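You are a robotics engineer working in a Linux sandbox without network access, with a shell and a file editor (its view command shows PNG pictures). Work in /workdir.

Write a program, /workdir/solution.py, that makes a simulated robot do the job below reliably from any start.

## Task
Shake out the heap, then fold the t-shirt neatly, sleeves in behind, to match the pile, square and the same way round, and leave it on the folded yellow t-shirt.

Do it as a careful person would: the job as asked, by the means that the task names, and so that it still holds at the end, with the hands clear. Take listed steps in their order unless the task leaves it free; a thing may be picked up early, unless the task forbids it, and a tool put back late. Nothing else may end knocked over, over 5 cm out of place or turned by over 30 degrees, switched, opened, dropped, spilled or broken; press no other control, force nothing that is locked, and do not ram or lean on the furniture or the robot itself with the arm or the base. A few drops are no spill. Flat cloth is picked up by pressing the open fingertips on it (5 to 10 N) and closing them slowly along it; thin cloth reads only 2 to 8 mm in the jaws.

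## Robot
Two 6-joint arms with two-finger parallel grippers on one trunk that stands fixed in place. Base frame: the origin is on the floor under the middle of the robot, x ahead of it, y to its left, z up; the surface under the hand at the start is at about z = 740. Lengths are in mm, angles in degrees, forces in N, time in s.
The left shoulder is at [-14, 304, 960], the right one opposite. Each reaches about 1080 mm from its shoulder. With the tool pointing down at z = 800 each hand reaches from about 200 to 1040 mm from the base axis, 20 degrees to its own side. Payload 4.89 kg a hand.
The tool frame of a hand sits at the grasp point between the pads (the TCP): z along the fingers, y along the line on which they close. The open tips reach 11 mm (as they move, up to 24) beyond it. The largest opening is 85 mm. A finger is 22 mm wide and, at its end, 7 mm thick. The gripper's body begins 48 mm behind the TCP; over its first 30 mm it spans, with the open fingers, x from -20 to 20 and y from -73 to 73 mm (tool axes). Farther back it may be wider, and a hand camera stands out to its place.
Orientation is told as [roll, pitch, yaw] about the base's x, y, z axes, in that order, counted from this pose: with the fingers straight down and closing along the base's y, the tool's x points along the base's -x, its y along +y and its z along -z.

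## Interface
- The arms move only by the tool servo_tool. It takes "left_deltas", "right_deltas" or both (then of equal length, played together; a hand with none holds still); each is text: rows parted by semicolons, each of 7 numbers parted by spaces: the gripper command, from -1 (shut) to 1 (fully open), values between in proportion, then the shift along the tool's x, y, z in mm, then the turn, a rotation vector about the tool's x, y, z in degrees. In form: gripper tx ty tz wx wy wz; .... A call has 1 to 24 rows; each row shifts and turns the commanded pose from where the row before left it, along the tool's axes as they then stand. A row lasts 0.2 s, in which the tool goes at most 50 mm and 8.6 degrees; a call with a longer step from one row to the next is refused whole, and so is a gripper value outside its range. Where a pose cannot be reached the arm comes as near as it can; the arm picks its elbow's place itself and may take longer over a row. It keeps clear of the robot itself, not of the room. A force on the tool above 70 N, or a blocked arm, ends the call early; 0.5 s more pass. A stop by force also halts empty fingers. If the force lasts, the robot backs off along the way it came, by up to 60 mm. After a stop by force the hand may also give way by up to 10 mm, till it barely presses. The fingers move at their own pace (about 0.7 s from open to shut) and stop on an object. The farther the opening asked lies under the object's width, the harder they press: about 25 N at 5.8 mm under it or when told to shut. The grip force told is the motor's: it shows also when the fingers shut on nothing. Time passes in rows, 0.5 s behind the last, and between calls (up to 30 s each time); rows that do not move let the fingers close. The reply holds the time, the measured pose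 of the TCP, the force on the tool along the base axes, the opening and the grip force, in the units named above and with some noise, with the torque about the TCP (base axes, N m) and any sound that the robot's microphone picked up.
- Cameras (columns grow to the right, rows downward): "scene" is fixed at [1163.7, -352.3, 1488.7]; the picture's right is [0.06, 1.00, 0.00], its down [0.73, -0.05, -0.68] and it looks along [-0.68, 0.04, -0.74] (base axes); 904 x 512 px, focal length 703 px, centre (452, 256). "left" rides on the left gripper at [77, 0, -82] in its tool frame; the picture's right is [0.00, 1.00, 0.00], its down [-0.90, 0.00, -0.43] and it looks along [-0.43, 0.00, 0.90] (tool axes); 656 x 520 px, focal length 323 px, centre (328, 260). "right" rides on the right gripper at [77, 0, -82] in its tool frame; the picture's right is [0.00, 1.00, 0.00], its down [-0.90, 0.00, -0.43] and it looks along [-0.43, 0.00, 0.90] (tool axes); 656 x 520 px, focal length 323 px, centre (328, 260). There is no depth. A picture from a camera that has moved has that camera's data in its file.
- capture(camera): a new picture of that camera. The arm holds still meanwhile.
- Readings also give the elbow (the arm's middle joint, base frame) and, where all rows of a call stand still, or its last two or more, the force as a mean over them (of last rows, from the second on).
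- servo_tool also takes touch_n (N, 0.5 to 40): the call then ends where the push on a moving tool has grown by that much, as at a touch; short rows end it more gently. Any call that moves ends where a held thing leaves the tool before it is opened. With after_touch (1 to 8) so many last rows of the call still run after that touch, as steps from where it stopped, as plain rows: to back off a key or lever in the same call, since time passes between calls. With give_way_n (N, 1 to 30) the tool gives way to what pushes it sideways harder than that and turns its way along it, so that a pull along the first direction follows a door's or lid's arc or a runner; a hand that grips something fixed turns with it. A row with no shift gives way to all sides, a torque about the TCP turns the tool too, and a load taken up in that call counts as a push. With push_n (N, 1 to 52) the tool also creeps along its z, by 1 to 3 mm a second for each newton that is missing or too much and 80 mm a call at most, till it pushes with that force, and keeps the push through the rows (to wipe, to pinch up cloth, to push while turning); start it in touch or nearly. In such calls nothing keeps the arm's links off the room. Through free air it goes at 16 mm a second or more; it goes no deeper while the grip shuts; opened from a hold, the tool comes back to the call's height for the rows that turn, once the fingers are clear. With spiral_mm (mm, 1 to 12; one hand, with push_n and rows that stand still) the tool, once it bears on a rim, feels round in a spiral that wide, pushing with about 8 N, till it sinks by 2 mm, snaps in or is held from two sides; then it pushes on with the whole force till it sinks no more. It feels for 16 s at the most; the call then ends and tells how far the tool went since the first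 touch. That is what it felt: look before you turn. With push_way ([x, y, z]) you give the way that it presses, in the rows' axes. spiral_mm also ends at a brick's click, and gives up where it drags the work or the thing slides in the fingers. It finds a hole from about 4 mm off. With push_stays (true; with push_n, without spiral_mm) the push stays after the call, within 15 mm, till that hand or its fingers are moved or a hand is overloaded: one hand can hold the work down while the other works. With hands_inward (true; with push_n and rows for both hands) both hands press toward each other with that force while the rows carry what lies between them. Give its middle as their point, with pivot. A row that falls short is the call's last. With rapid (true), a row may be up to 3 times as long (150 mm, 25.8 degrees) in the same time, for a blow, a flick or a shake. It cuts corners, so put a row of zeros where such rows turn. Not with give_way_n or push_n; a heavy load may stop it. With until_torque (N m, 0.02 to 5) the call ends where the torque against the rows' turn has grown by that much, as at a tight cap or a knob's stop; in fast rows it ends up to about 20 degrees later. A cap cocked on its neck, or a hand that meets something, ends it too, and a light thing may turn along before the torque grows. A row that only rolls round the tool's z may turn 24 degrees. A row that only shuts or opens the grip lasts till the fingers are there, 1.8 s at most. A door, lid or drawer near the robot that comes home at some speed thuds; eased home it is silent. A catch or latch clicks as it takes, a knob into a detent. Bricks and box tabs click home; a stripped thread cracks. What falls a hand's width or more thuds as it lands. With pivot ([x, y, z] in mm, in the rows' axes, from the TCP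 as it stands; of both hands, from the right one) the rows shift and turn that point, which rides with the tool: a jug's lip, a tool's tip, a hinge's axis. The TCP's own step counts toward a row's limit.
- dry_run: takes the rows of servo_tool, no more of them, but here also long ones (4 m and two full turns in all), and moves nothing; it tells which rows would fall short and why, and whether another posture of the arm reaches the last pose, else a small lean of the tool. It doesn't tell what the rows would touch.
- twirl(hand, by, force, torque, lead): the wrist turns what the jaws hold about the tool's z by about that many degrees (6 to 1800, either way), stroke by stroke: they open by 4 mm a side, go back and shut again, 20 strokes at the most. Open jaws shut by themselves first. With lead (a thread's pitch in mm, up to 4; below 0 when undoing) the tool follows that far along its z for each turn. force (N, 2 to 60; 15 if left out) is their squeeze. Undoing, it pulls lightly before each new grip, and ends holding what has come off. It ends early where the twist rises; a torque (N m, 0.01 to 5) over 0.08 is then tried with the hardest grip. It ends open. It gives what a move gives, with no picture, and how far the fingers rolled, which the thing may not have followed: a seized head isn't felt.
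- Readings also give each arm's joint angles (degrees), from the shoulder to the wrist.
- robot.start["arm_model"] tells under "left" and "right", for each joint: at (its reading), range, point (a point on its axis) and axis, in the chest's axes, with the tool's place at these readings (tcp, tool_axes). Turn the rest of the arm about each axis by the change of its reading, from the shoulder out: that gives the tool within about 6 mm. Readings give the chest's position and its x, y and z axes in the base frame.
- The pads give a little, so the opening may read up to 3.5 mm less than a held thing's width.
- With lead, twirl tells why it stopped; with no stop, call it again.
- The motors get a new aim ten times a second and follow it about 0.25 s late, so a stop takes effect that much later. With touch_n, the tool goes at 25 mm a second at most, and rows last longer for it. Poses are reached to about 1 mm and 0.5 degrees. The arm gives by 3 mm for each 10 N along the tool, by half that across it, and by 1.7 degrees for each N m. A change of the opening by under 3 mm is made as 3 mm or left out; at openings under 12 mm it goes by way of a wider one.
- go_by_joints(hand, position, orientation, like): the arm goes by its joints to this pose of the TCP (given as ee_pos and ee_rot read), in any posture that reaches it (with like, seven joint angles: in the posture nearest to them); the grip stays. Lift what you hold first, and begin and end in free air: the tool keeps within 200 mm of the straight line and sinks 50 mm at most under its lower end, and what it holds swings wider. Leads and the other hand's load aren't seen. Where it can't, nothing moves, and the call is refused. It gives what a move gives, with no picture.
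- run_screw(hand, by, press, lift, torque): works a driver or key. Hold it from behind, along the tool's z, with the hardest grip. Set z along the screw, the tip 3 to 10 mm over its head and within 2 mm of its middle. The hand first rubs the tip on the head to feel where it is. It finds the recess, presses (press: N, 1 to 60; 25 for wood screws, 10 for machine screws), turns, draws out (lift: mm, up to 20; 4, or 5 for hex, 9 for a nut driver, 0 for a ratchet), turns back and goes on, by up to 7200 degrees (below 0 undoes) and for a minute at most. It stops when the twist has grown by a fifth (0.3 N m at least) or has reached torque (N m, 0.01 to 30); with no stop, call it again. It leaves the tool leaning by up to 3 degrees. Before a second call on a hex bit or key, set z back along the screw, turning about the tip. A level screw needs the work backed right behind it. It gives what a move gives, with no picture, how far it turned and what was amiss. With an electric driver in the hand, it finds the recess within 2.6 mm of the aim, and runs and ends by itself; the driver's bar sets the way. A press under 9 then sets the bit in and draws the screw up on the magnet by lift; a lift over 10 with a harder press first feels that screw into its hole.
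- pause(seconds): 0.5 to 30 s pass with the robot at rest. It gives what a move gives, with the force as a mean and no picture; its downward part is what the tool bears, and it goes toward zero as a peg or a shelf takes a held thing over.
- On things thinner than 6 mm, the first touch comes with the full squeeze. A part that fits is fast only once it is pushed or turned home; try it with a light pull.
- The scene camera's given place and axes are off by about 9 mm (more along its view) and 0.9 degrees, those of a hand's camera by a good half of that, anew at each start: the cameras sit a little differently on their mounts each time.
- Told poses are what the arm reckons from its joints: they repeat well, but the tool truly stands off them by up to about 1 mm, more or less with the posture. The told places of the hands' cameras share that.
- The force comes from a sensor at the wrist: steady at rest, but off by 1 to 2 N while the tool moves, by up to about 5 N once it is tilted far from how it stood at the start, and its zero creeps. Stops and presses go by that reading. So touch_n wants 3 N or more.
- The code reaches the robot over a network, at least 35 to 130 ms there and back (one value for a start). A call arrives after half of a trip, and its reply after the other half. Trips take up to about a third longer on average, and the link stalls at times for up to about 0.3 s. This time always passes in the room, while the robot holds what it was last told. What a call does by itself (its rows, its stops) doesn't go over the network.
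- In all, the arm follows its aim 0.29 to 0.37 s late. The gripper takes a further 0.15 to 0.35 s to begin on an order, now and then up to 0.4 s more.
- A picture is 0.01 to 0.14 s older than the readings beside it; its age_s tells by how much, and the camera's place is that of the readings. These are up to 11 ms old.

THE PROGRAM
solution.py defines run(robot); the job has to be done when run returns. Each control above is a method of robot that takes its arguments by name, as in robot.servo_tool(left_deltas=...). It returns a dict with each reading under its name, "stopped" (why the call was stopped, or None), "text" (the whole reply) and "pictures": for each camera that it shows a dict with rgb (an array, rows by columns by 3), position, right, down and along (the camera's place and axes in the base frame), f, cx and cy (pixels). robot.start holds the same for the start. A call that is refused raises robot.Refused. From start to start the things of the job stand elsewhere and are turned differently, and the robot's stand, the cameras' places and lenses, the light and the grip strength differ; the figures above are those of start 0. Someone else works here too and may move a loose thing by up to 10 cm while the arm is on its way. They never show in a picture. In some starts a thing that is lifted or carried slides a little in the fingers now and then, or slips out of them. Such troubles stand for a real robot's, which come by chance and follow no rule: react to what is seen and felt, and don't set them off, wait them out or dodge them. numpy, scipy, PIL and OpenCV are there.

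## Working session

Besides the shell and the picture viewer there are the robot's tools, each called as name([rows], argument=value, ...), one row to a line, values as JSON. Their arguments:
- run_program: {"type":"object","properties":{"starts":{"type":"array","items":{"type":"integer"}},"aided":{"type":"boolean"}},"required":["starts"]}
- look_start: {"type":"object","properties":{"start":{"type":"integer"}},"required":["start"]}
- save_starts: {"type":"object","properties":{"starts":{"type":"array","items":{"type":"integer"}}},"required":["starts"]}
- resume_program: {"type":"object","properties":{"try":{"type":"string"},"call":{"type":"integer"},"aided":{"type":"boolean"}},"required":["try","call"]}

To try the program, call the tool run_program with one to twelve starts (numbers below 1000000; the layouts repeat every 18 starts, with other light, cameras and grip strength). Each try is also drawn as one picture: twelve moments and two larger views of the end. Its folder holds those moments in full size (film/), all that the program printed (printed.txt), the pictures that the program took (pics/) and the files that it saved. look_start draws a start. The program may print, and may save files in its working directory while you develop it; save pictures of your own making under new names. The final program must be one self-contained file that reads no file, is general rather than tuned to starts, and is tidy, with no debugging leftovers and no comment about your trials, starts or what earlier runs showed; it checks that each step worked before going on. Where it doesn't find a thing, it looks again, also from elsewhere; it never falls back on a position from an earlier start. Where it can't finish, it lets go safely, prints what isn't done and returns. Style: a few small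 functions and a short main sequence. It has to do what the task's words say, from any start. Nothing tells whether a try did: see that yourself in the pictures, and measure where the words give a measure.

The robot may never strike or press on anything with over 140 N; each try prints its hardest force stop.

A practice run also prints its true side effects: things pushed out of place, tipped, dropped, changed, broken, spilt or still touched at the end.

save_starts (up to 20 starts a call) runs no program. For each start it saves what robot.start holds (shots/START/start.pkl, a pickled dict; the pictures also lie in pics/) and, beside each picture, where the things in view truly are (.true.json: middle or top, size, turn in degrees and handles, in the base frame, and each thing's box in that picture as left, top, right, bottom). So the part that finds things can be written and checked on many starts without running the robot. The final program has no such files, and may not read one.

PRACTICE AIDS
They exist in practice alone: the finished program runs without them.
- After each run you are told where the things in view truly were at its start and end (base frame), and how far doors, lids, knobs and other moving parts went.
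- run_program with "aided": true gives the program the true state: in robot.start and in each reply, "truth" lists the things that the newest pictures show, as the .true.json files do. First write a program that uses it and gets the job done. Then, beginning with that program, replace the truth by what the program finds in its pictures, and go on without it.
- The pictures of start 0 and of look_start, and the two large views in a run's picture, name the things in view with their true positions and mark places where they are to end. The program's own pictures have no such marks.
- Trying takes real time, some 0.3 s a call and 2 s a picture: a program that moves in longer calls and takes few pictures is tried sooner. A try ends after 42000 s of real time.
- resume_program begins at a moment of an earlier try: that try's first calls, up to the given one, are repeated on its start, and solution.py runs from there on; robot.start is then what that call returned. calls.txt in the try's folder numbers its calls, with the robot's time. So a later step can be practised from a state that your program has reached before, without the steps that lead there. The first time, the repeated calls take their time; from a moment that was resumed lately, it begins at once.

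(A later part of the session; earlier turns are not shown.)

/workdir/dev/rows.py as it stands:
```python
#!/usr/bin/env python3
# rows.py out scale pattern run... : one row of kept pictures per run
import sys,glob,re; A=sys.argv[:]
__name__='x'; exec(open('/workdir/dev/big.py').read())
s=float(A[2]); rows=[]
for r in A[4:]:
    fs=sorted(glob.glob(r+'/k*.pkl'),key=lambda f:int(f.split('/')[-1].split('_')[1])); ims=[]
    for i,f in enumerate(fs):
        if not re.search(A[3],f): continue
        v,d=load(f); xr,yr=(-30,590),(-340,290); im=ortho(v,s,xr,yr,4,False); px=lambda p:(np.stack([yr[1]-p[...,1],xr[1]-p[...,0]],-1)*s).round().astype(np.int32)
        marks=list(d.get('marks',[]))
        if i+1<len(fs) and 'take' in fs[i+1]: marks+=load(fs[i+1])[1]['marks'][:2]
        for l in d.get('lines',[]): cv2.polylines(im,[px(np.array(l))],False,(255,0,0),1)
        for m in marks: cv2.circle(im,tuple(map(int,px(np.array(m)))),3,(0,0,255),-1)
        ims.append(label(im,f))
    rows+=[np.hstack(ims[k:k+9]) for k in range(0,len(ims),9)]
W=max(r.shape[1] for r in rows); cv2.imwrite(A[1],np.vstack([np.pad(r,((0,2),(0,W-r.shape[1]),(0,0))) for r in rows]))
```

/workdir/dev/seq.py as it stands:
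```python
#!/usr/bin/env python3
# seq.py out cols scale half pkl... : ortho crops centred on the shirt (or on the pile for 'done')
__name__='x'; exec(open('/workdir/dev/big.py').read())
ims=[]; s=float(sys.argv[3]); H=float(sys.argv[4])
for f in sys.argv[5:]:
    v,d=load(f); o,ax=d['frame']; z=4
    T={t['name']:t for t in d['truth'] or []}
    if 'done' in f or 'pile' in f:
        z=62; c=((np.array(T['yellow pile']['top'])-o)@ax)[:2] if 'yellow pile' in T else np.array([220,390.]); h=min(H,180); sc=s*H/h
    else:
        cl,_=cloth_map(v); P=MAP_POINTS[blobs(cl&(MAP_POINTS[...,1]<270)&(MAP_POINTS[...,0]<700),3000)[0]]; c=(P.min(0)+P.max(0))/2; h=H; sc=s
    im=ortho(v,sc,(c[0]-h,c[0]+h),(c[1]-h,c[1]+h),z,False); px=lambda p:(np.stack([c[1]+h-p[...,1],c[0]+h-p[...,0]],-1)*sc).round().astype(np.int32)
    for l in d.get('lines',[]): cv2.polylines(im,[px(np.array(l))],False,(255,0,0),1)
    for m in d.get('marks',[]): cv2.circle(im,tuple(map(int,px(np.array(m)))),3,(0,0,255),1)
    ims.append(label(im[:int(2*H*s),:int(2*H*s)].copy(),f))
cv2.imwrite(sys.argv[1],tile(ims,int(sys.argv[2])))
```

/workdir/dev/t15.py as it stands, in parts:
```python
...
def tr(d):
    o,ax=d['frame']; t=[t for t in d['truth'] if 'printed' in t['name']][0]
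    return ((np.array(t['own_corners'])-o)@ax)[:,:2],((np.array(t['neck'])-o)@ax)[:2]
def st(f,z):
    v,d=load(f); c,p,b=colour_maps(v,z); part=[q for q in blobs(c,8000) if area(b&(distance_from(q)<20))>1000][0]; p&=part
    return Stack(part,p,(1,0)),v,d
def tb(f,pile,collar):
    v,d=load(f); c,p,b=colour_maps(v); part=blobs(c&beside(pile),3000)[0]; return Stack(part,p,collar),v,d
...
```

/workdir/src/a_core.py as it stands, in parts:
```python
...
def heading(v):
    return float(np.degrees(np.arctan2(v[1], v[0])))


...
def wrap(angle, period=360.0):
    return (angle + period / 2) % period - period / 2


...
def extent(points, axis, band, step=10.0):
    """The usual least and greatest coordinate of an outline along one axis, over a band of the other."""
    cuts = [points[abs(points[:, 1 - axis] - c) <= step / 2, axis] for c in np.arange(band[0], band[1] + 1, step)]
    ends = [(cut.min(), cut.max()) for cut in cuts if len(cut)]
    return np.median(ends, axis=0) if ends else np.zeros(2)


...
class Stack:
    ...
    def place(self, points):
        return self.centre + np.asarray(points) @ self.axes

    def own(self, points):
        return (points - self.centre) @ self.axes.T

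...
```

View /workdir/dev/v.png

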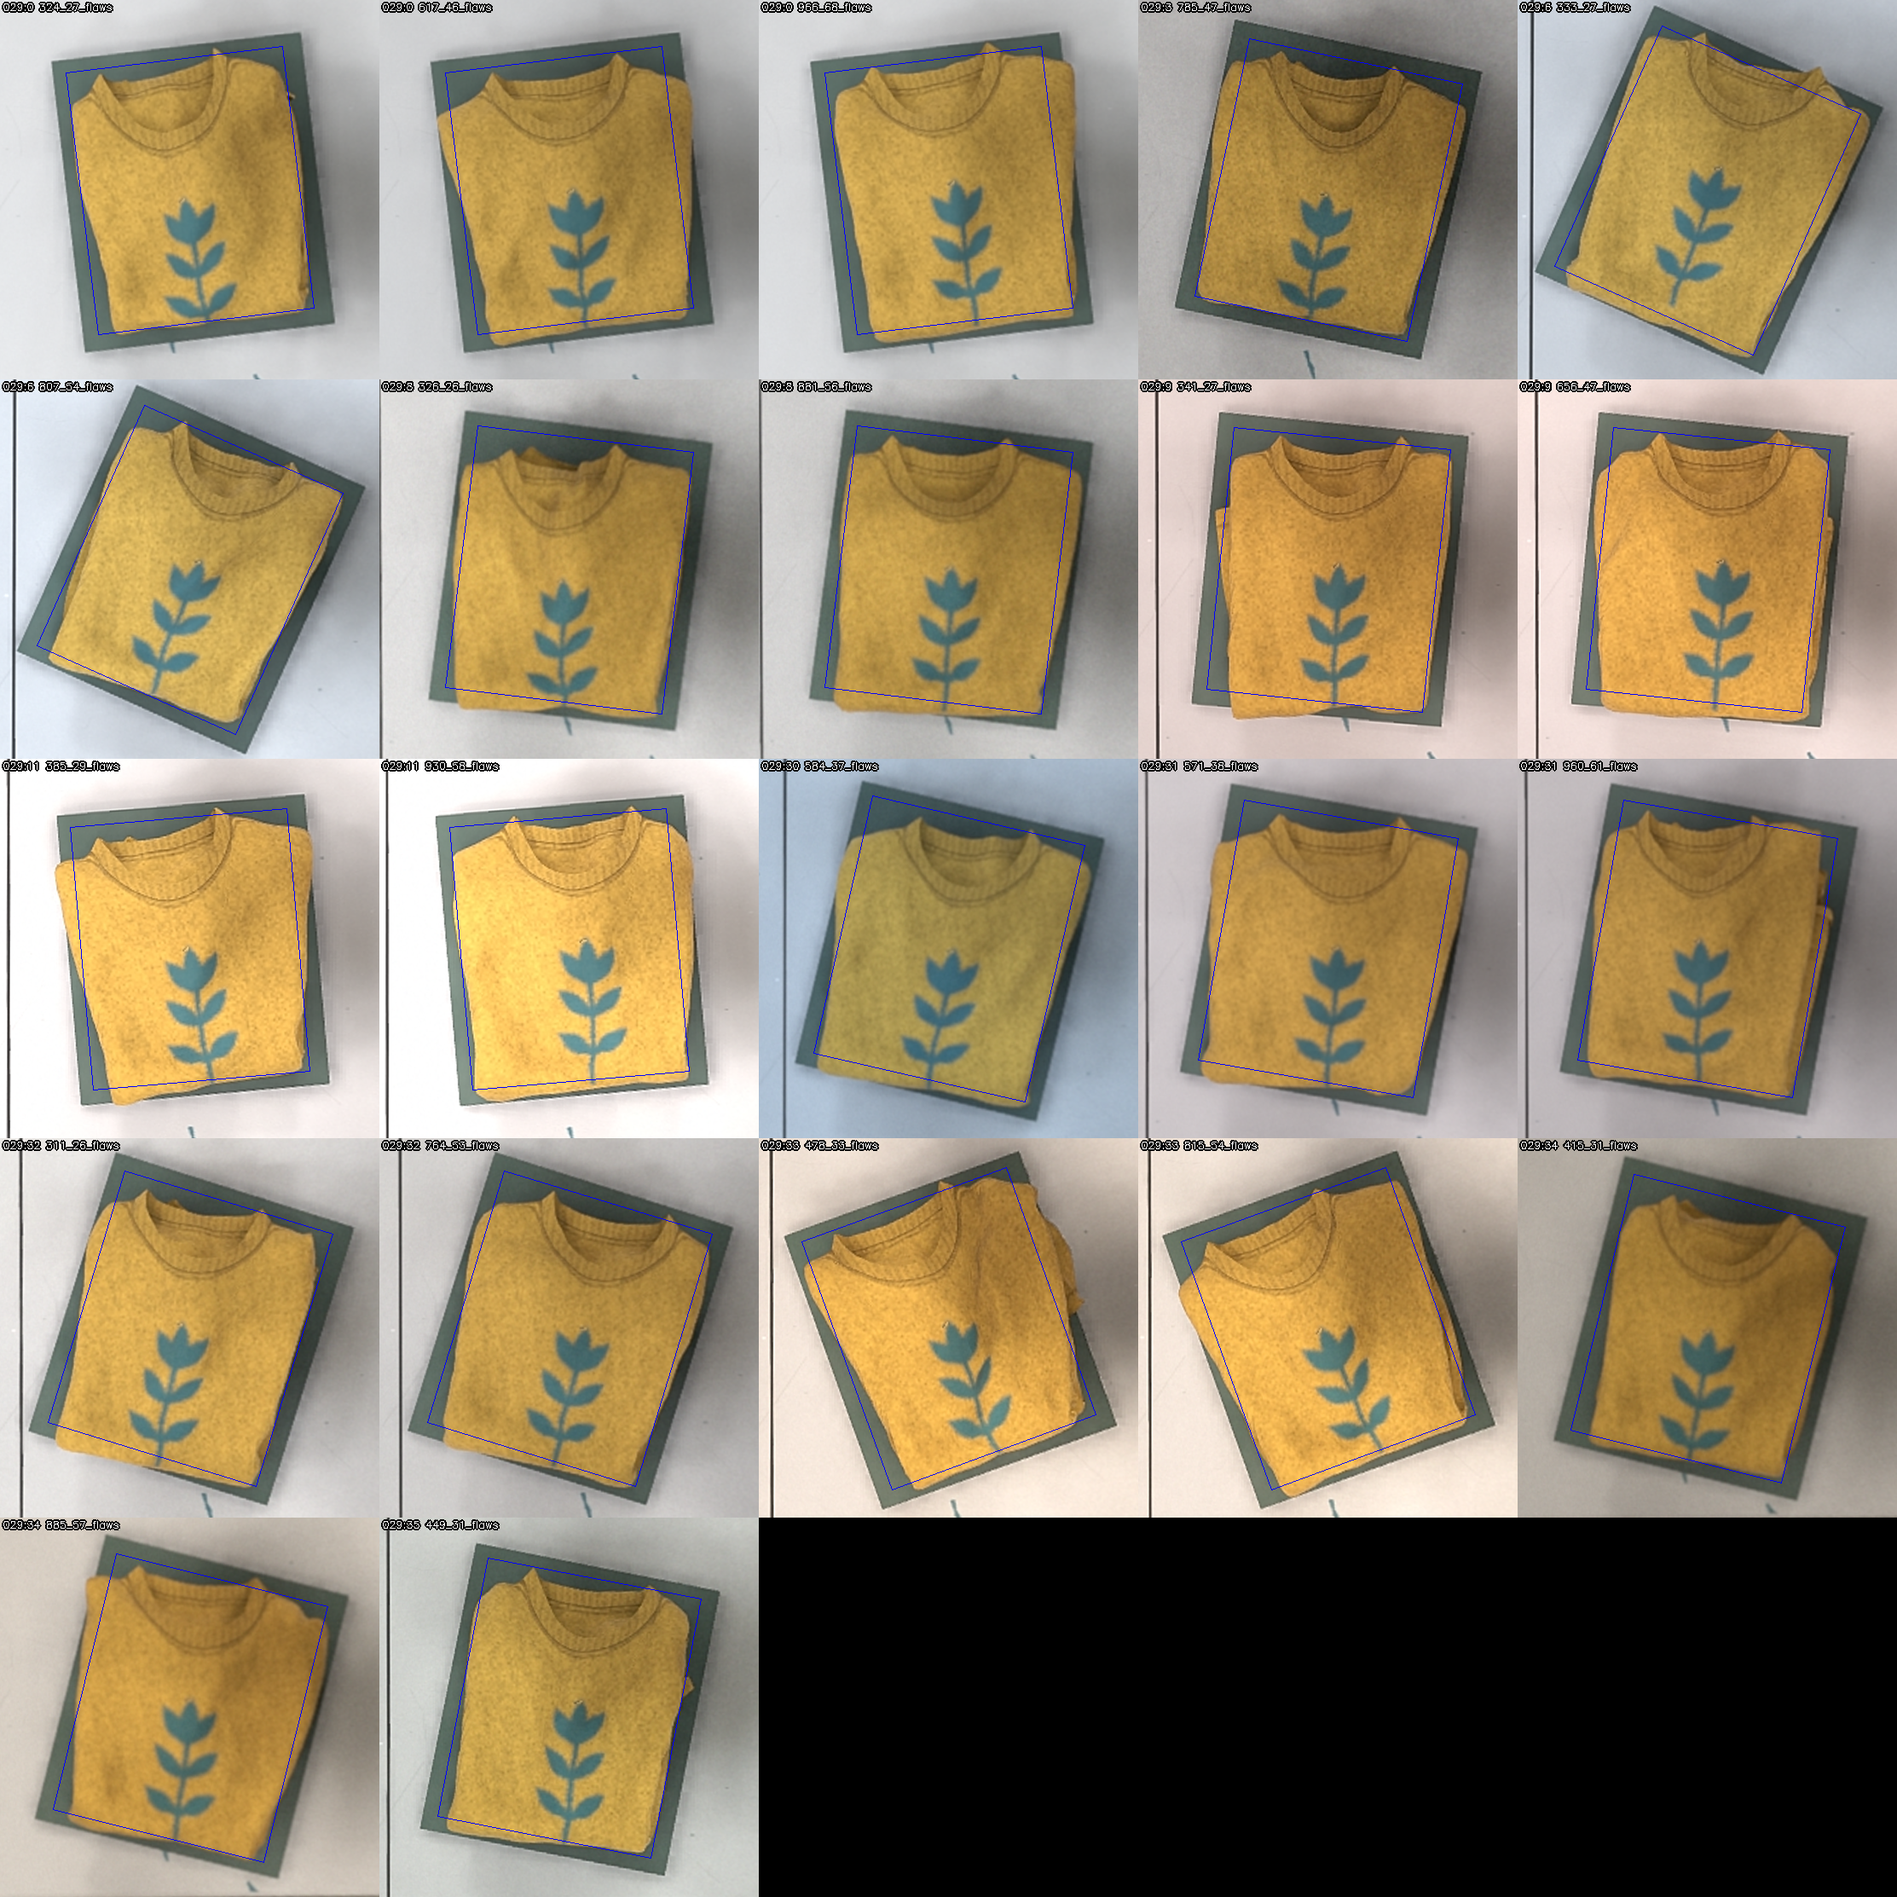

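```bash
cd /workdir; cp -r src /tmp/src029; cat > dev/t18.py <<'EOF'
exec(open('/workdir/dev/t15.py').read().split('R=[]')[0])
R=[]
for r in sys.argv[1:]:
    num=lambda f:int(f.split('/')[-1].split('_')[1])
    g=lambda n:sorted(glob.glob(r+'/k*%s.pkl'%n),key=num)
    for f in g('flaws'):
        last=lambda n:[x for x in g(n) if num(x)<num(f)][-1]
        pile,_,_=st(last('attempt'),41); pk,_,dp=tb(last('see-packet'),pile,(0,-1)); strip,_,ds=tb(last('fold-in-half'),pile,(0,1))
        now,v,d=st(f,62); e=pile.own(now.place(now.edge)); c,n=tr(d); o,ax=d['frame']
        T=[t for t in d['truth'] if 'printed' in t['name']][0]; P=[t for t in d['truth'] if t['name']=='yellow pile'][0]
        F=[t for t in d['truth'] if t['name'].startswith('folded')]
        loc=lambda p:((np.array(p)-o)@ax)[...,:2]
        row=[*e.min(0),*e.max(0),*pile.own(n),now.own(n)[0],*pile.own(loc(T['centre'])),*pile.own(loc(P['top'])),T['top_z']-P['top'][2],wrap(heading(now.ahead)-heading(pile.ahead)),strip.size[0],strip.own(tr(ds)[1])[0],*pk.size,*extent(e,0,(-95,-75))]
        R.append(row); print('%-22s'%f[5:-10],'min %4.0f %4.0f max %4.0f %4.0f neck %3.0f %3.0f own %3.0f centre %3.0f %3.0f piletop %2.0f %2.0f thick %2.0f yaw %4.1f strip %3.0f neck %2.0f packet %3.0f %3.0f foot %3.0f %3.0f'%tuple(row))
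R=np.array(R); np.set_printoptions(precision=1); print(R.mean(0)); print(R.std(0)); print(T); print(P); print(F)
EOF
python3 dev/t18.py $(ls -dv runs/029_*); cat dev/hm.py; python3 dev/rows.py dev/v.png 0.27 "spread" runs/029_start{3,8,11,35}
```

```text
029_start0/k324_27     min  -99 -110 max   94  120 neck -14 107 own -11 centre   2  -4 piletop -5  6 thick 41 yaw  1.0 strip 162 neck -3 packet 171 235 foot -86  84
029_start0/k617_46     min -108 -118 max  110  116 neck  -1 104 own  -4 centre  -1  -8 piletop -4  6 thick 34 yaw  0.1 strip 174 neck  8 packet 174 239 foot -89  86
029_start0/k966_68     min  -96 -116 max  113  125 neck  -4 112 own -13 centre   4  -5 piletop -5  7 thick 33 yaw -2.1 strip 174 neck -2 packet 174 245 foot -87  93
029_start3/k785_47     min -111 -109 max  102  119 neck -16  99 own -13 centre  -7  -1 piletop -3  4 thick 32 yaw -0.8 strip 176 neck  4 packet 184 237 foot -99  85
029_start6/k333_27     min -104 -120 max  103  136 neck  -9 121 own  -9 centre  -0  -5 piletop -4  5 thick 42 yaw  0.2 strip 175 neck -1 packet 174 254 foot -86  89
029_start6/k807_54     min -102 -116 max   97  121 neck  -7 110 own  -4 centre  -2  -3 piletop -4  4 thick 36 yaw -0.4 strip 168 neck -4 packet 168 234 foot -88  84
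029_start8/k326_26     min -105 -122 max   93  115 neck -16  91 own  -9 centre  -5 -12 piletop -4  5 thick 34 yaw  0.9 strip 166 neck -11 packet 183 244 foot -94  84
029_start8/k881_56     min -102 -125 max  103  121 neck -17 104 own -18 centre  -2 -14 piletop -5  5 thick 39 yaw  0.1 strip 172 neck  5 packet 176 245 foot -90  86
029_start9/k341_27     min -106 -128 max   98  121 neck  -1 103 own   4 centre   2 -13 piletop -5  5 thick 35 yaw  2.8 strip 168 neck -9 packet 167 244 foot -85  87
029_start9/k656_47     min -105 -123 max  102  128 neck  -3 108 own   3 centre   0 -13 piletop -4  5 thick 37 yaw  2.8 strip 170 neck -10 packet 179 253 foot -89  91
029_start11/k385_29    min -113 -121 max  109  123 neck -22 105 own -18 centre  -4  -5 piletop -5  5 thick 35 yaw  0.0 strip 165 neck -1 packet 169 242 foot -88  84
029_start11/k930_58    min -100 -118 max  108  122 neck   8 111 own  -0 centre   0 -10 piletop -5  5 thick 37 yaw -2.9 strip 176 neck  1 packet 171 250 foot -96  86
029_start30/k584_37    min -111 -121 max  102  118 neck  -1 105 own   4 centre  -3 -11 piletop -4  6 thick 30 yaw  0.8 strip 180 neck -3 packet 175 247 foot -94  89
029_start31/k571_38    min -113 -123 max  104  125 neck -10 104 own  -4 centre  -4 -10 piletop -4  4 thick 35 yaw  1.7 strip 171 neck -3 packet 181 245 foot -92  89
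029_start31/k960_61    min -107 -118 max   97  122 neck -20 104 own -11 centre  -1  -8 piletop -4  4 thick 37 yaw  2.8 strip 170 neck -7 packet 194 244 foot -93  88
029_start32/k311_26    min -109 -125 max   90  119 neck -22 102 own  -9 centre  -5 -11 piletop -4  5 thick 33 yaw  4.3 strip 169 neck -1 packet 178 248 foot -90  89
029_start32/k764_53    min -106 -121 max  101  122 neck   0 104 own   4 centre  -0 -11 piletop -4  6 thick 36 yaw  2.0 strip 161 neck -12 packet 171 243 foot -87  88
029_start33/k478_33    min -104 -113 max  117  126 neck -11 113 own -21 centre   7  -4 piletop -4  7 thick 37 yaw -0.6 strip 158 neck  5 packet 165 230 foot -85  84
029_start33/k815_54    min -113 -117 max  102  122 neck -18 109 own -13 centre  -2  -6 piletop -3  7 thick 36 yaw  1.6 strip 165 neck  3 packet 181 242 foot -95  85
029_start34/k415_31    min  -97 -114 max   96  116 neck -10  97 own  -6 centre  -1 -11 piletop -6  5 thick 39 yaw  3.1 strip 168 neck  8 packet 170 231 foot -84  88
029_start34/k885_57    min -115 -116 max  103  124 neck -25 108 own -18 centre  -5  -5 piletop -5  4 thick 39 yaw  2.9 strip 163 neck  6 packet 176 240 foot -88  85
029_start35/k449_31    min  -99 -115 max   98  121 neck  -2 111 own   5 centre  -4  -6 piletop -3  7 thick 36 yaw  2.4 strip 166 neck  0 packet 178 233 foot -88  87
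[-105.6 -118.6  101.9  121.9  -10.1  106.    -7.3   -1.5   -8.1   -4.3    5.3   36.     1.   168.9   -1.3  175.4  241.9  -89.7   86.9]
[5.3 4.6 6.4 4.5 8.6 6.  7.9 3.2 3.7 0.6 0.9 2.8 1.8 5.4 5.8 6.4 6.5 3.9 2.6]
{'name': 'yellow printed t-shirt', 'centre': [864.0, -297.0, 804.0], 'corners': [[742.0, -271.0, 796.0], [865.0, -438.0, 791.0], [992.0, -338.0, 796.0], [872.0, -165.0, 808.0]], 'top_z': 827.0, 'own_corners': [[950.0, -307.0, 800.0], [831.0, -387.0, 816.0], [822.0, -332.0, 802.0], [943.0, -316.0, 798.0]], 'lies_open': 0.27, 'neck': [930.0, -394.0, 792.0]}
{'name': 'yellow pile', 'top': [871.0, -308.0, 791.0], 'size': [200.0, 200.0], 'yaw': -146.0}
[{'name': 'folded yellow t-shirt', 'centre': [864.0, -306.0, 780.0], 'size': [189.0, 229.0, 21.0], 'yaw': -145.0, 'tilt': 0, 'foot_top_z': [770.0, 791.0]}, {'name': 'folded yellow t-shirt', 'centre': [869.0, -315.0, 759.0], 'size': [189.0, 229.0, 21.0], 'yaw': -148.0, 'tilt': 0, 'foot_top_z': [747.0, 771.0]}]
#!/usr/bin/env python3
# hm.py out run... : stereo height map of the packet on the pile
import glob,sys,numpy as np
__name__='x'; exec(open('/workdir/dev/big.py').read())
ims=[]
for r,w in [(r,w) for r in sys.argv[2:] for w in (0,1)]:
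    fs=sorted(glob.glob(r+'/k*flaws.pkl'))[-1:]+sorted(glob.glob(r+'/k*-neat.pkl'))[-2:]
    if w==0: fs=sorted(glob.glob(r+"/k*_-run.pkl")+glob.glob(r+"/k*prepat.pkl"))
    if len(fs)<3: continue
    V=[load(f) for f in fs]; d=V[0][1]; o,ax=d['frame']; p=[t for t in d['truth'] if t['name']=='yellow pile'][0]; c=((np.array(p['top'])-o)@ax)
    R=lambda v,z,sh=(0,0):ortho(v,1.0,(c[0]-150+sh[0],c[0]+150+sh[0]),(c[1]-150+sh[1],c[1]+150+sh[1]),z,False)[:300,:300]
    def F(v,z,sh=(0,0)):
        g=np.log(R(v,z,sh)[...,2].astype(np.float32)+5); g=cv2.GaussianBlur(g,(0,0),.8)-cv2.GaussianBlur(g,(0,0),3); return g/np.sqrt(cv2.GaussianBlur(g*g,(0,0),4)+1e-6)
    zs=np.arange(0,112,1.5); sc=np.array([cv2.GaussianBlur(F(V[0][0],z)*(F(V[1][0],z)+F(V[2][0],z)),(0,0),4) for z in zs])
    H=cv2.medianBlur((zs[sc.argmax(0)]-c[2]).astype(np.float32),5)
    im=R(V[0][0],70); col=cv2.applyColorMap(np.clip(H/50*255,0,255).astype(np.uint8),cv2.COLORMAP_JET); m=(im[...,0]<0.7*im[...,2])|(cv2.blur((im[...,0]<0.7*im[...,2]).astype(np.float32),(61,61))>0.55)
    im[m]=0.45*im[m]+0.55*col[m]
    for i in range(45,270,30):
        for j in range(60,250,36): cv2.putText(im,'%d'%H[i,j],(j-8,i+4),0,.35,(0,0,0),1)
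    ims.append(label(cv2.resize(im,None,fx=1.3,fy=1.3),fs[0]))
cv2.imwrite(sys.argv[1],tile(ims,5))
```

View /workdir/dev/v.png

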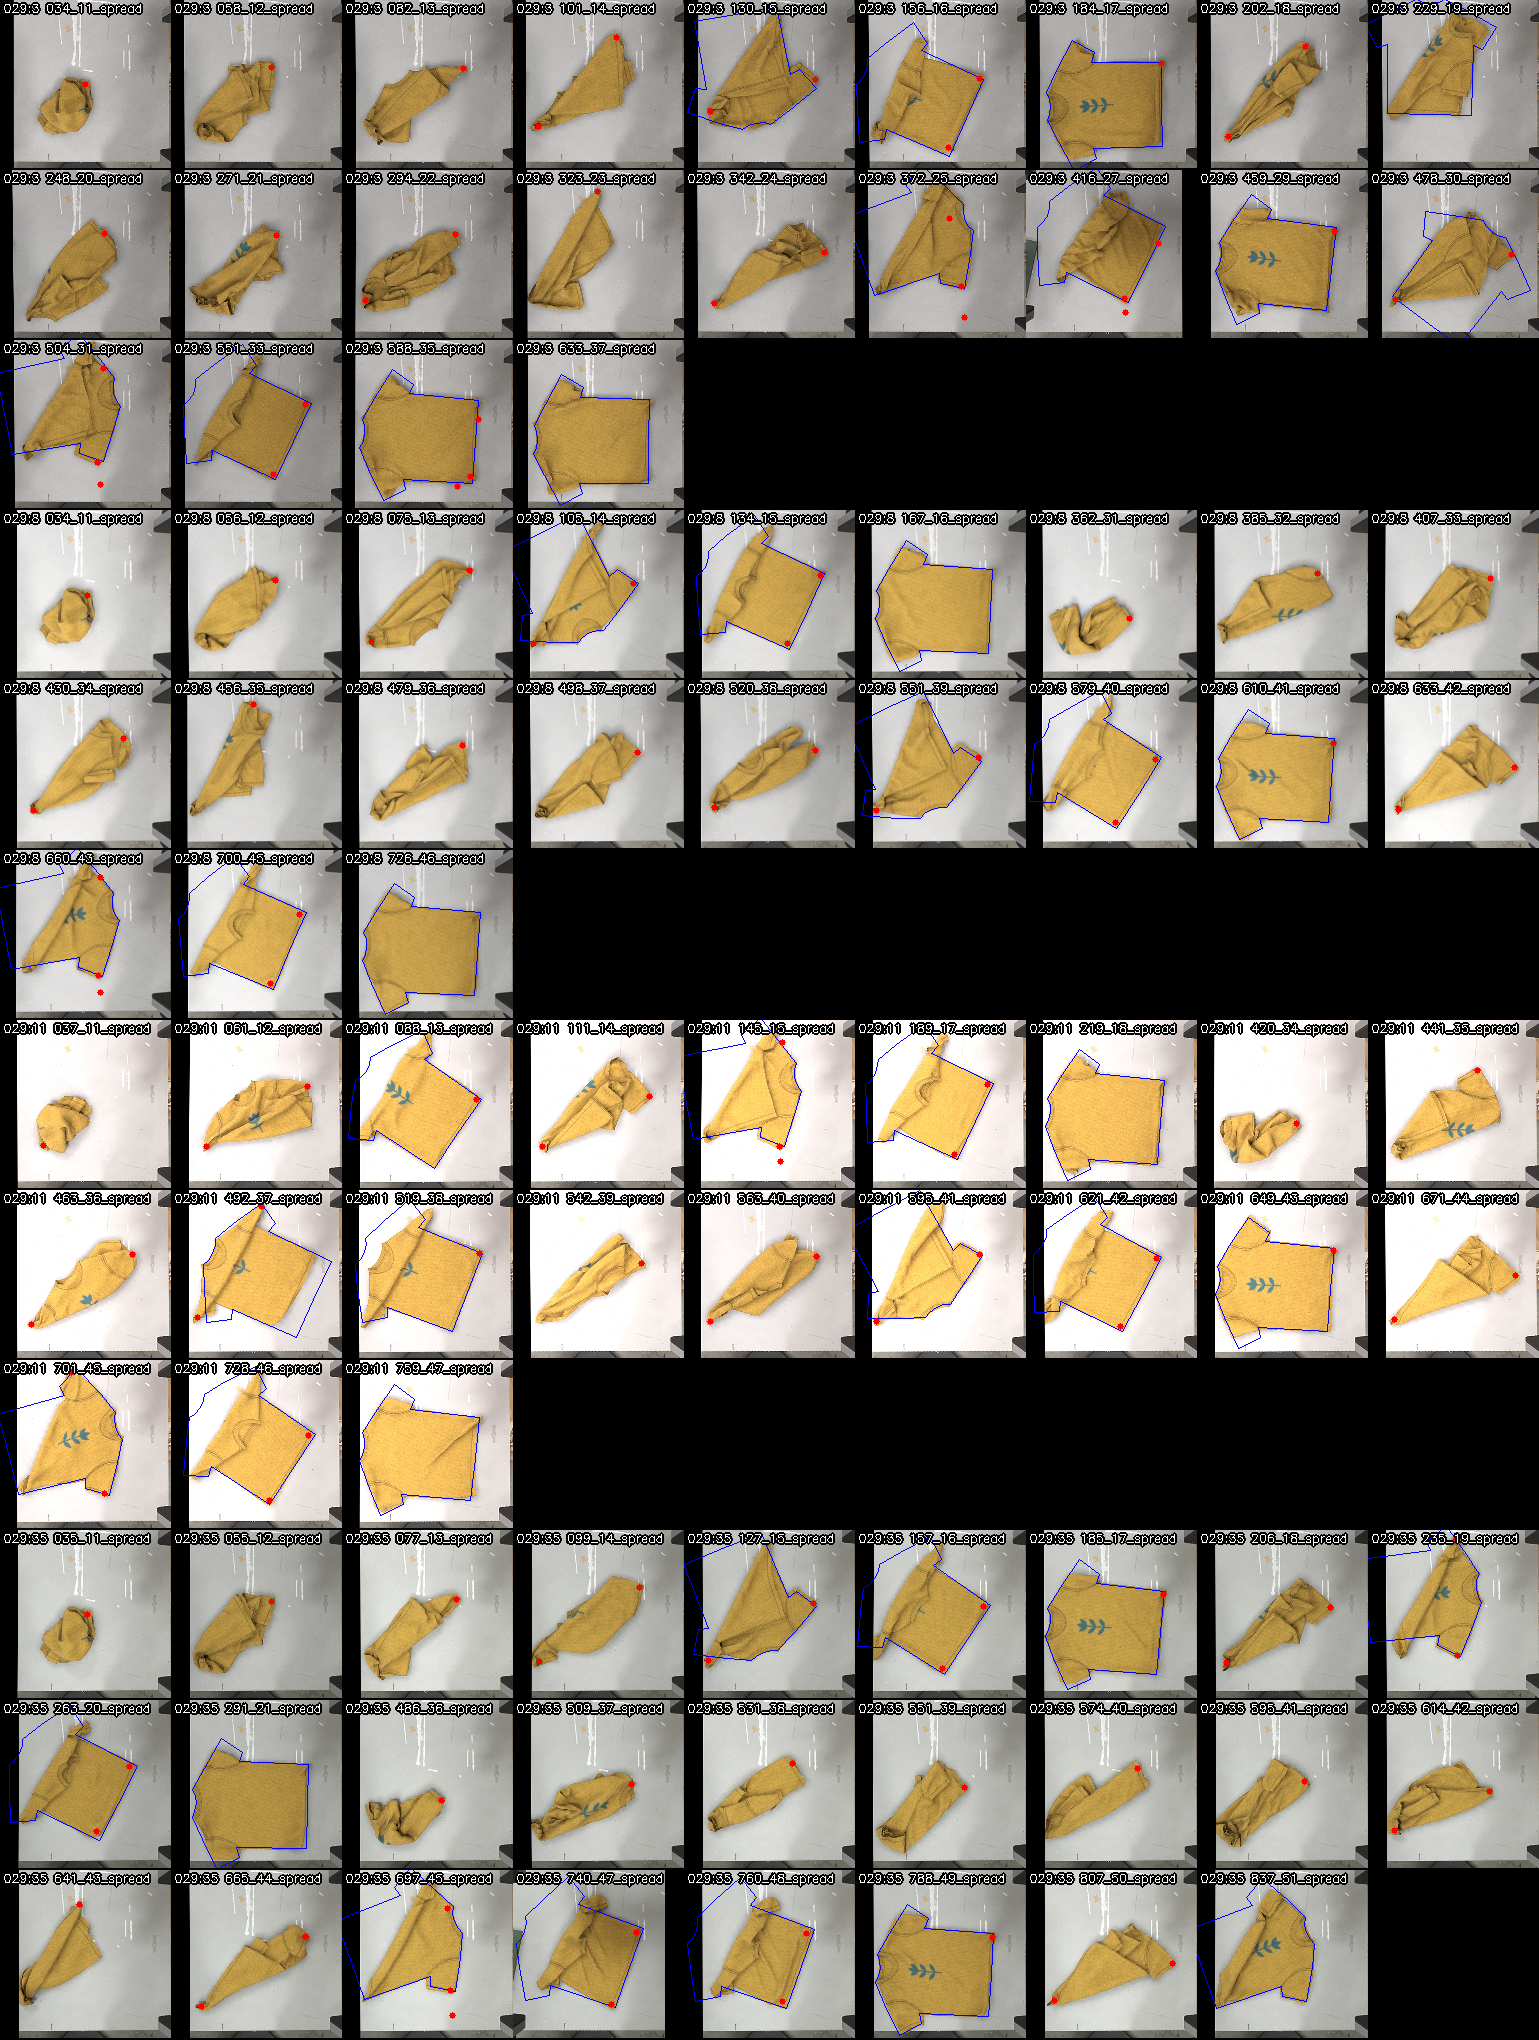

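```bash
cd /workdir; cat > dev/t19.py <<'EOF'
exec(open('/workdir/dev/t15.py').read().split('R=[]')[0])
R=[]
for r in sys.argv[1:]:
    num=lambda f:int(f.split('/')[-1].split('_')[1])
    g=lambda n:sorted(glob.glob(r+'/k*%s.pkl'%n),key=num)
    for f in g('flaws'):
        last=lambda n:[x for x in g(n) if num(x)<num(f)][-1]
        pile,_,_=st(last('attempt'),41); pk,_,dp=tb(last('see-packet'),pile,(0,-1)); strip,_,ds=tb(last('fold-in-half'),pile,(0,1))
        now,v,d=st(f,55); c,n=tr(d)
        W=lambda s,vs:np.array([np.ptp(extent(s.edge,0,(v-5,v+5))) for v in vs])
        sl=strip.own(tr(ds)[0][2:])-(0,strip.size[1]/2); pl=pk.own(tr(dp)[0][2:])-(0,pk.size[1]/2); nl=now.own(c[2:])-(0,now.size[1]/2)
        row=[np.ptp(now.edge[:,0]),*W(now,(-85,-45,0,40,80)),*W(strip,strip.size[1]/2-np.array([250,205,165,120,80,40])),*W(pk,(-85,-45,0,40,80)),abs(sl[0,0]-sl[1,0]),sl[:,1].mean(),abs(pl[0,0]-pl[1,0]),pl[:,1].mean(),nl[0,0]-nl[1,0],nl[:,1].mean(),*np.ptp(pile.edge,axis=0)]
        R.append(row); row=np.array(row); print('%-20s'%f[5:-13],row[:1],row[1:6],'strip',row[6:12],'pk',row[12:17],'slv',sl.ravel(),pl.ravel(),nl.ravel())
R=np.array(R); print(R.mean(0)); print(R.std(0)); np.set_printoptions(precision=2); print(np.corrcoef(R.T)[0]); print(W(pile,(-85,-45,0,40,80)))
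EOF
python3 dev/t19.py $(ls -dv runs/029_*); python3 dev/t19.py $(ls -dv runs/028_*) | tail -4;  python3 dev/t19.py $(ls -dv runs/024_*) | tail -4; python3 dev/t19.py $(ls -dv runs/02[489]_*) | tail -4; cat dev/x5.py; python3 dev/seq.py dev/v.png 4 0.9 250 $(ls -v runs/029_*/k*fold-in-half.pkl | head -24)
```

```text
029_start0/k324      [196.] [175. 181. 192. 194. 187.] strip [165. 162. 160. 155. 154. 148.] pk [172. 171. 171. 171. 156.] slv [  66. -112.  -11. -143.] [  26. -181.    5. -136.] [  44. -148.   29. -110.]
029_start0/k617      [221.] [179. 189. 200. 214. 220.] strip [174. 174. 174. 170. 163. 151.] pk [183. 177. 172. 165. 147.] slv [  -5.  -91.   40. -114.] [  47. -133.   -3. -143.] [ 43. -80.   5. -80.]
029_start0/k966      [211.] [184. 188. 198. 207. 207.] strip [175. 174. 168. 160. 158. 149.] pk [181. 174. 173. 167. 146.] slv [  69. -112.   28.  -85.] [  -2. -111.  -29. -135.] [-19. -51. -37. -87.]
029_start3/k785      [216.] [186. 196. 208. 214. 213.] strip [176. 178. 176. 174. 173. 156.] pk [191. 185. 182. 176. 162.] slv [   4. -105.   -9. -115.] [  31. -164.  -21. -141.] [  29. -114.  -19.  -90.]
029_start6/k333      [211.] [181. 190. 202. 207. 210.] strip [175. 179. 174. 169. 164. 153.] pk [184. 180. 180. 148. 151.] slv [   9. -134.   38. -106.] [  61. -119.  -49. -138.] [-10. -66. -46. -95.]
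029_start6/k807      [203.] [177. 184. 193. 200. 196.] strip [168. 167. 161. 155. 154. 145.] pk [178. 172. 167. 165. 131.] slv [ -16. -143.   38. -103.] [  47. -115.  -46. -118.] [ 59. -73. -48. -89.]
029_start8/k326      [202.] [180. 188. 196. 199. 198.] strip [168. 166. 162. 163. 166. 161.] pk [182. 181. 186. 188. 159.] slv [  39. -119.  -16. -112.] [ -13. -106.   -5. -117.] [-13. -69.  14. -89.]
029_start8/k881      [207.] [180. 190. 200. 206. 205.] strip [174. 173. 170. 167. 167. 160.] pk [181. 176. 180. 173. 158.] slv [  45. -109.    2.  -92.] [ -29. -121.  -18. -124.] [ -27.  -78.  -19. -104.]
029_start9/k341      [206.] [176. 182. 196. 203. 192.] strip [168. 169. 163. 159. 157. 155.] pk [182. 170. 165. 156. 141.] slv [ -12.  -97.  -52. -141.] [  69. -123.   44. -128.] [  75.  -82.   40. -104.]
029_start9/k656      [209.] [187. 194. 200. 208. 201.] strip [172. 172. 167. 164. 158. 144.] pk [188. 183. 178. 169. 134.] slv [  20. -134.   32. -119.] [  16. -146.  -29. -127.] [  44. -109.  -11.  -74.]
029_start11/k385     [225.] [176. 189. 204. 216. 224.] strip [167. 167. 161. 156. 159. 153.] pk [174. 169. 167. 164. 152.] slv [  46. -131.  -18.  -93.] [ -53. -117.   16.  -86.] [ -7. -57.  23. -76.]
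029_start11/k930     [210.] [185. 193. 205. 207. 206.] strip [177. 176. 174. 166. 157. 148.] pk [186. 176. 168. 160. 139.] slv [  49. -121.   48.  -87.] [  52. -136.  -47. -183.] [  48.  -83.  -42. -112.]
029_start30/k584     [216.] [185. 190. 199. 211. 210.] strip [181. 180. 174. 161. 150. 138.] pk [185. 173. 177. 168. 127.] slv [  -5. -128.   27. -103.] [  65. -151.  -17. -131.] [ 60. -92.  -2. -90.]
029_start31/k571     [221.] [185. 198. 210. 218. 213.] strip [172. 170. 167. 163. 163. 154.] pk [188. 183. 180. 170. 145.] slv [  51. -125.   14. -107.] [ -43. -137.  -21. -131.] [-30. -63.  -1. -88.]
029_start31/k960     [207.] [187. 193. 202. 206. 193.] strip [174. 170. 167. 160. 157. 153.] pk [189. 194. 199. 195. 137.] slv [  57. -114.   -6.  -86.] [  68. -105.  -16. -100.] [ 71. -56.   9. -91.]
029_start32/k311     [202.] [182. 182. 192. 200. 197.] strip [169. 170. 167. 165. 158. 151.] pk [180. 179. 179. 174. 142.] slv [  -3.  -82.   19. -118.] [  23. -112.  -27. -125.] [ 38. -78.  -4. -93.]
029_start32/k764     [209.] [180. 186. 197. 208. 203.] strip [160. 166. 162. 160. 157. 149.] pk [176. 172. 174. 163. 142.] slv [  -8. -117.   24.  -81.] [  43. -152.  -27. -132.] [  54. -119.  -41. -105.]
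029_start33/k478     [225.] [172. 185. 210. 218. 215.] strip [161. 157. 155. 151. 148. 150.] pk [164. 168. 173. 161. 150.] slv [  57. -117.    5. -114.] [  74. -165.  -43. -145.] [  99. -130.  -40. -103.]
029_start33/k815     [218.] [188. 200. 206. 213. 217.] strip [166. 165. 160. 158. 155. 144.] pk [177. 181. 181. 181. 144.] slv [ -12. -133.  -20. -143.] [   7. -125.    9. -137.] [  43.  -87.   14. -108.]
029_start34/k415     [195.] [178. 182. 189. 192. 186.] strip [169. 170. 164. 162. 162. 154.] pk [180. 174. 167. 166. 152.] slv [  56. -115.   14. -112.] [  16. -179.  -10. -155.] [   5. -144.  -14. -110.]
029_start34/k885     [217.] [176. 191. 206. 213. 213.] strip [162. 162. 160. 166. 168. 164.] pk [175. 175. 177. 176. 163.] slv [  54. -127.   24. -106.] [  10. -141.  -83. -167.] [-12. -69. -65. -99.]
029_start35/k449     [198.] [179. 182. 186. 196. 187.] strip [169. 164. 160. 152. 146. 140.] pk [178. 175. 187. 174. 128.] slv [  11. -154.   28.  -82.] [  44. -149.  -74. -135.] [  53. -125.  -53.  -65.]
[ 210.  181.  189.  200.  207.  204.  170.  170.  166.  162.  159.  151.  181.  177.  177.  170.  146.   37. -113.   58. -135.   43.  -92.  187.  226.]
[ 9.  5.  5.  6.  7. 11.  5.  6.  6.  6.  6.  6.  6.  6.  8. 10. 10. 19. 10. 36. 18. 45. 17.  1.  1.]
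[ 1.    0.1   0.6   0.85  0.98  0.94  0.04  0.07  0.13  0.15  0.13  0.07 -0.06 -0.02 -0.06 -0.15  0.15 -0.1   0.03  0.18  0.05 -0.02  0.34 -0.04 -0.16]
[175.93 179.82 182.82 184.15 183.68]
[ 213.  180.  190.  200.  208.  205.  174.  173.  171.  168.  166.  159.  182.  178.  175.  169.  154.   28. -100.   82. -141.   89.  -97.  187.  226.]
[ 6.  4.  4.  4.  5.  5.  5.  5.  6.  6.  6.  6.  4.  4.  5.  7.  8. 13.  7. 39. 16. 37. 17.  1.  1.]
[ 1.   -0.39  0.23  0.73  0.91  0.38 -0.52 -0.47 -0.63 -0.56 -0.41 -0.22 -0.47 -0.19 -0.1  -0.08  0.12 -0.3  -0.22  0.06 -0.13  0.06  0.14  0.11  0.38]
[177.02 180.3  184.58 183.39 183.59]
[ 214.  190.  198.  207.  210.  195.  180.  179.  175.  169.  166.  159.  192.  183.  177.  169.  154.   31. -112.   50. -136.   51. -106.  188.  227.]
[12.  6. 10. 11. 11. 11.  5.  5.  4.  4.  5.  4.  7.  7.  9. 12. 11. 20. 12. 34. 14. 32. 15.  1.  1.]
[ 1.    0.72  0.68  0.89  0.99  0.3   0.7   0.68  0.82  0.78  0.77  0.55  0.9   0.94  0.63  0.55  0.79 -0.43  0.23  0.1   0.06  0.38  0.2  -0.43 -0.29]
[175.84 179.24 183.64 184.32 183.64]
[ 212.  182.  191.  201.  208.  203.  173.  173.  169.  165.  162.  155.  183.  178.  176.  169.  150.   33. -109.   63. -136.   57.  -96.  187.  226.]
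[ 9.  6.  7.  8.  8. 10.  6.  6.  7.  6.  7.  7.  7.  6.  7. 10. 11. 18. 11. 38. 17. 45. 18.  1.  1.]
[ 1.    0.28  0.58  0.83  0.98  0.58  0.19  0.19  0.19  0.2   0.22  0.19  0.24  0.31  0.14  0.08  0.37 -0.25  0.1   0.13  0.    0.11  0.19 -0.09 -0.08]
[175.93 179.82 182.82 184.15 183.68]
def state(a, tag, pic=True):
    for cam in ('scene', 'left', 'right'):
        r = a.robot.capture(camera=cam)
        if cam == 'scene' and pic: cv2.imwrite('s%03d_%s.jpg' % (a.state['clock'], tag), r['pictures']['scene']['rgb'][..., ::-1])
        t = [t for t in S['truth'] or [] if 'printed' in t['name']]
        if t: break
    else: return log(tag, 'unseen')
    t = t[0]; own = lambda q: np.round((a.local(q) - at(S['c'], 51)) @ turn_z(S['th'])).astype(int).tolist()
    log('%-12s' % tag, cam[0], 'hem', own(t['own_corners'][:2]), 'slv', own(t['own_corners'][2:]), 'neck', own(t['neck']), 'thick', round(t['top_z'] - a.origin[2] - 51))

def _run(robot):
    import zlib, base64
    M = np.unpackbits(np.frombuffer(zlib.decompress(base64.b64decode('eJzt3U9q3EgYhvEqBNFmSGXpVZQbTJazCNFVcgQvswhRHWFuMFepm0RH6OwMY/ylpLbjahgY+F5Buc3zW2RXT9T683W7G6QQAAAAAAAAAAD/6bu4PlnWArMVaX00W6XAZHZS1g9mdidugN0rgbkGHpTAUgOmBEwMxD2Q1S0o7uXTeR/4A3PejoL/VIxWtvPAfyqOts5SYLaTFNguxD3gvRjqhVQWJVB3YDYlUP/3ogS203jdA87reZslP5VAqkv/3QPOgbAfQSVgYmB4DvgmyqgGUhPIXQJTEyjXH1i7B1wzTQ6054FrovQPtBeTayS1AddAkAPDkQHXRDk2kHsEYvdAaAOlS2BpAut1BuYm4JppcmA6MuCaaYcGXEMxvahAn7HcBlxDUQ68grF8ESiOQDw0sDoCoX9gaQKukXRowDWS5MDcBFwTRQ5MTcA1UQhcznXXTJMDh871/h/4rzTQjmXX1dgGfN+GNQHfV4pNYFUD2RVYtDO5Dchfxzm/EJzEo9gEnF8My4F0XGBVA8UXGLUX8Dvg/5loVK6DzSBuwONEEX5qi8oReA74158nivRLm3AhPgdWNVCUwCKdRuE805T120SRDkJ4G35IP7hWo3QUq7iKAQAAAAAAAAAAAAAAAAAAAAAAAAAAAAAAAADAkz/E9R8+i4FbNfDljRhQDVkMjOoWvFUD77sHbtQADrGqAfHRSCFq9xrbbvom3idrvPumBVL5SwtM2vIDLkd1KIdPakA8BiF8VQMf1MALMBQxMGp3rasXgxxQJ8okPmxte8pU74B6679ZvfXfLL6C8OlWDHz8KAbCOzUAAAAAAAAAAAAAAAAAAAAAAAAAAAAAAAAAAAAAAAAa6s0Kf4i3S5zNpPWDmWVhffynBooQsM3qXz/tAf9hWEwLjOf1rnsJD9sLX4RAffGnpw1wBerpY5MSeNr6nefeoQReRcB6B+KxAce9hOXAoAZGNZC6B+SXIO9E+TAGObBcf2DuHpiuP5C6B8aXFfB81h3UQFRfwkXA8954EXD9waBuwcVAcN1nvw24/mTpH5gJXM60LoH++6B/QD6V+wdMDEQ1IL8vyO9MSQ1MamDuvgX9A/JRIPASPqn2/6g7qIGLhvdhRkkN/C74H6eU1MDjYFIe6LSogf0NRnoaUlID227Qfh+Iylfju6Q+0yr8WcQAAAAAAAAAAAAAAAAAAAAAAAAAAAAAAAAAAAAAAADAq5fF9fFvNaDcBXPM9R/lTqDDGosUqJu/hiULhftwpwUeamIuUuB7mIRAtDCHUQgkC6keCn9gsZxy0AL1XPriD8y21j3w1R8YrdSAcEfXaHko4dYfCBaGrATqeVB3ovI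SHkLSAvVKyIMQGO63U1kIjPViDmkVAqd6HJTAeTcWKXAnzYMaOIUpK4FqEteHGzUAAAAAAAAAAAAAAAAAAAAAAAAAAAAAAAD+3y8WgIES')), np.uint8)).reshape(4, 385, 520) > 0
    a = Arms(robot); a.origin, a.axes = map(np.array, [[415.10110354913934, -409.34528841993347, 739.6780139137785], [[0.7120260459909965, 0.7021530529951625, 0.0], [-0.7021530529951625, 0.7120260459909965, 0.0], [0.0, 0.0, 1.0]]]); a.lens_shift = np.array([-0.38748668350670296, 3.491595613168871, -0.2561075442026125]); a.wide = False; a.opening = {h: SHUT for h in HANDS}
    pile = Stack(M[0], M[1], (1, 0)); pile.top = 49.6; packet = Stack(M[2], M[3], (0, -1)); S.update(c=pile.centre, th=heading(pile.ahead))
    h = Crease.__new__(Crease); h.a = a; h.span = 71.
    a.must(swing_path(a, pile, h, 1.0)[0], {'rows': 2}, step=35)
    lay_on_pile(a, pile, h, packet)
    for d in ((0, 0), (70, -70), (-70, 70)): look_down(a, pile.centre + d, 380, -90)
    pat(a, pile); flaws(a, pile, packet)
wrapf(Arms, 'go', after=lambda _, a, *s, **k: k.get('touch_n') == 4 and say(a, 'pat'))
```

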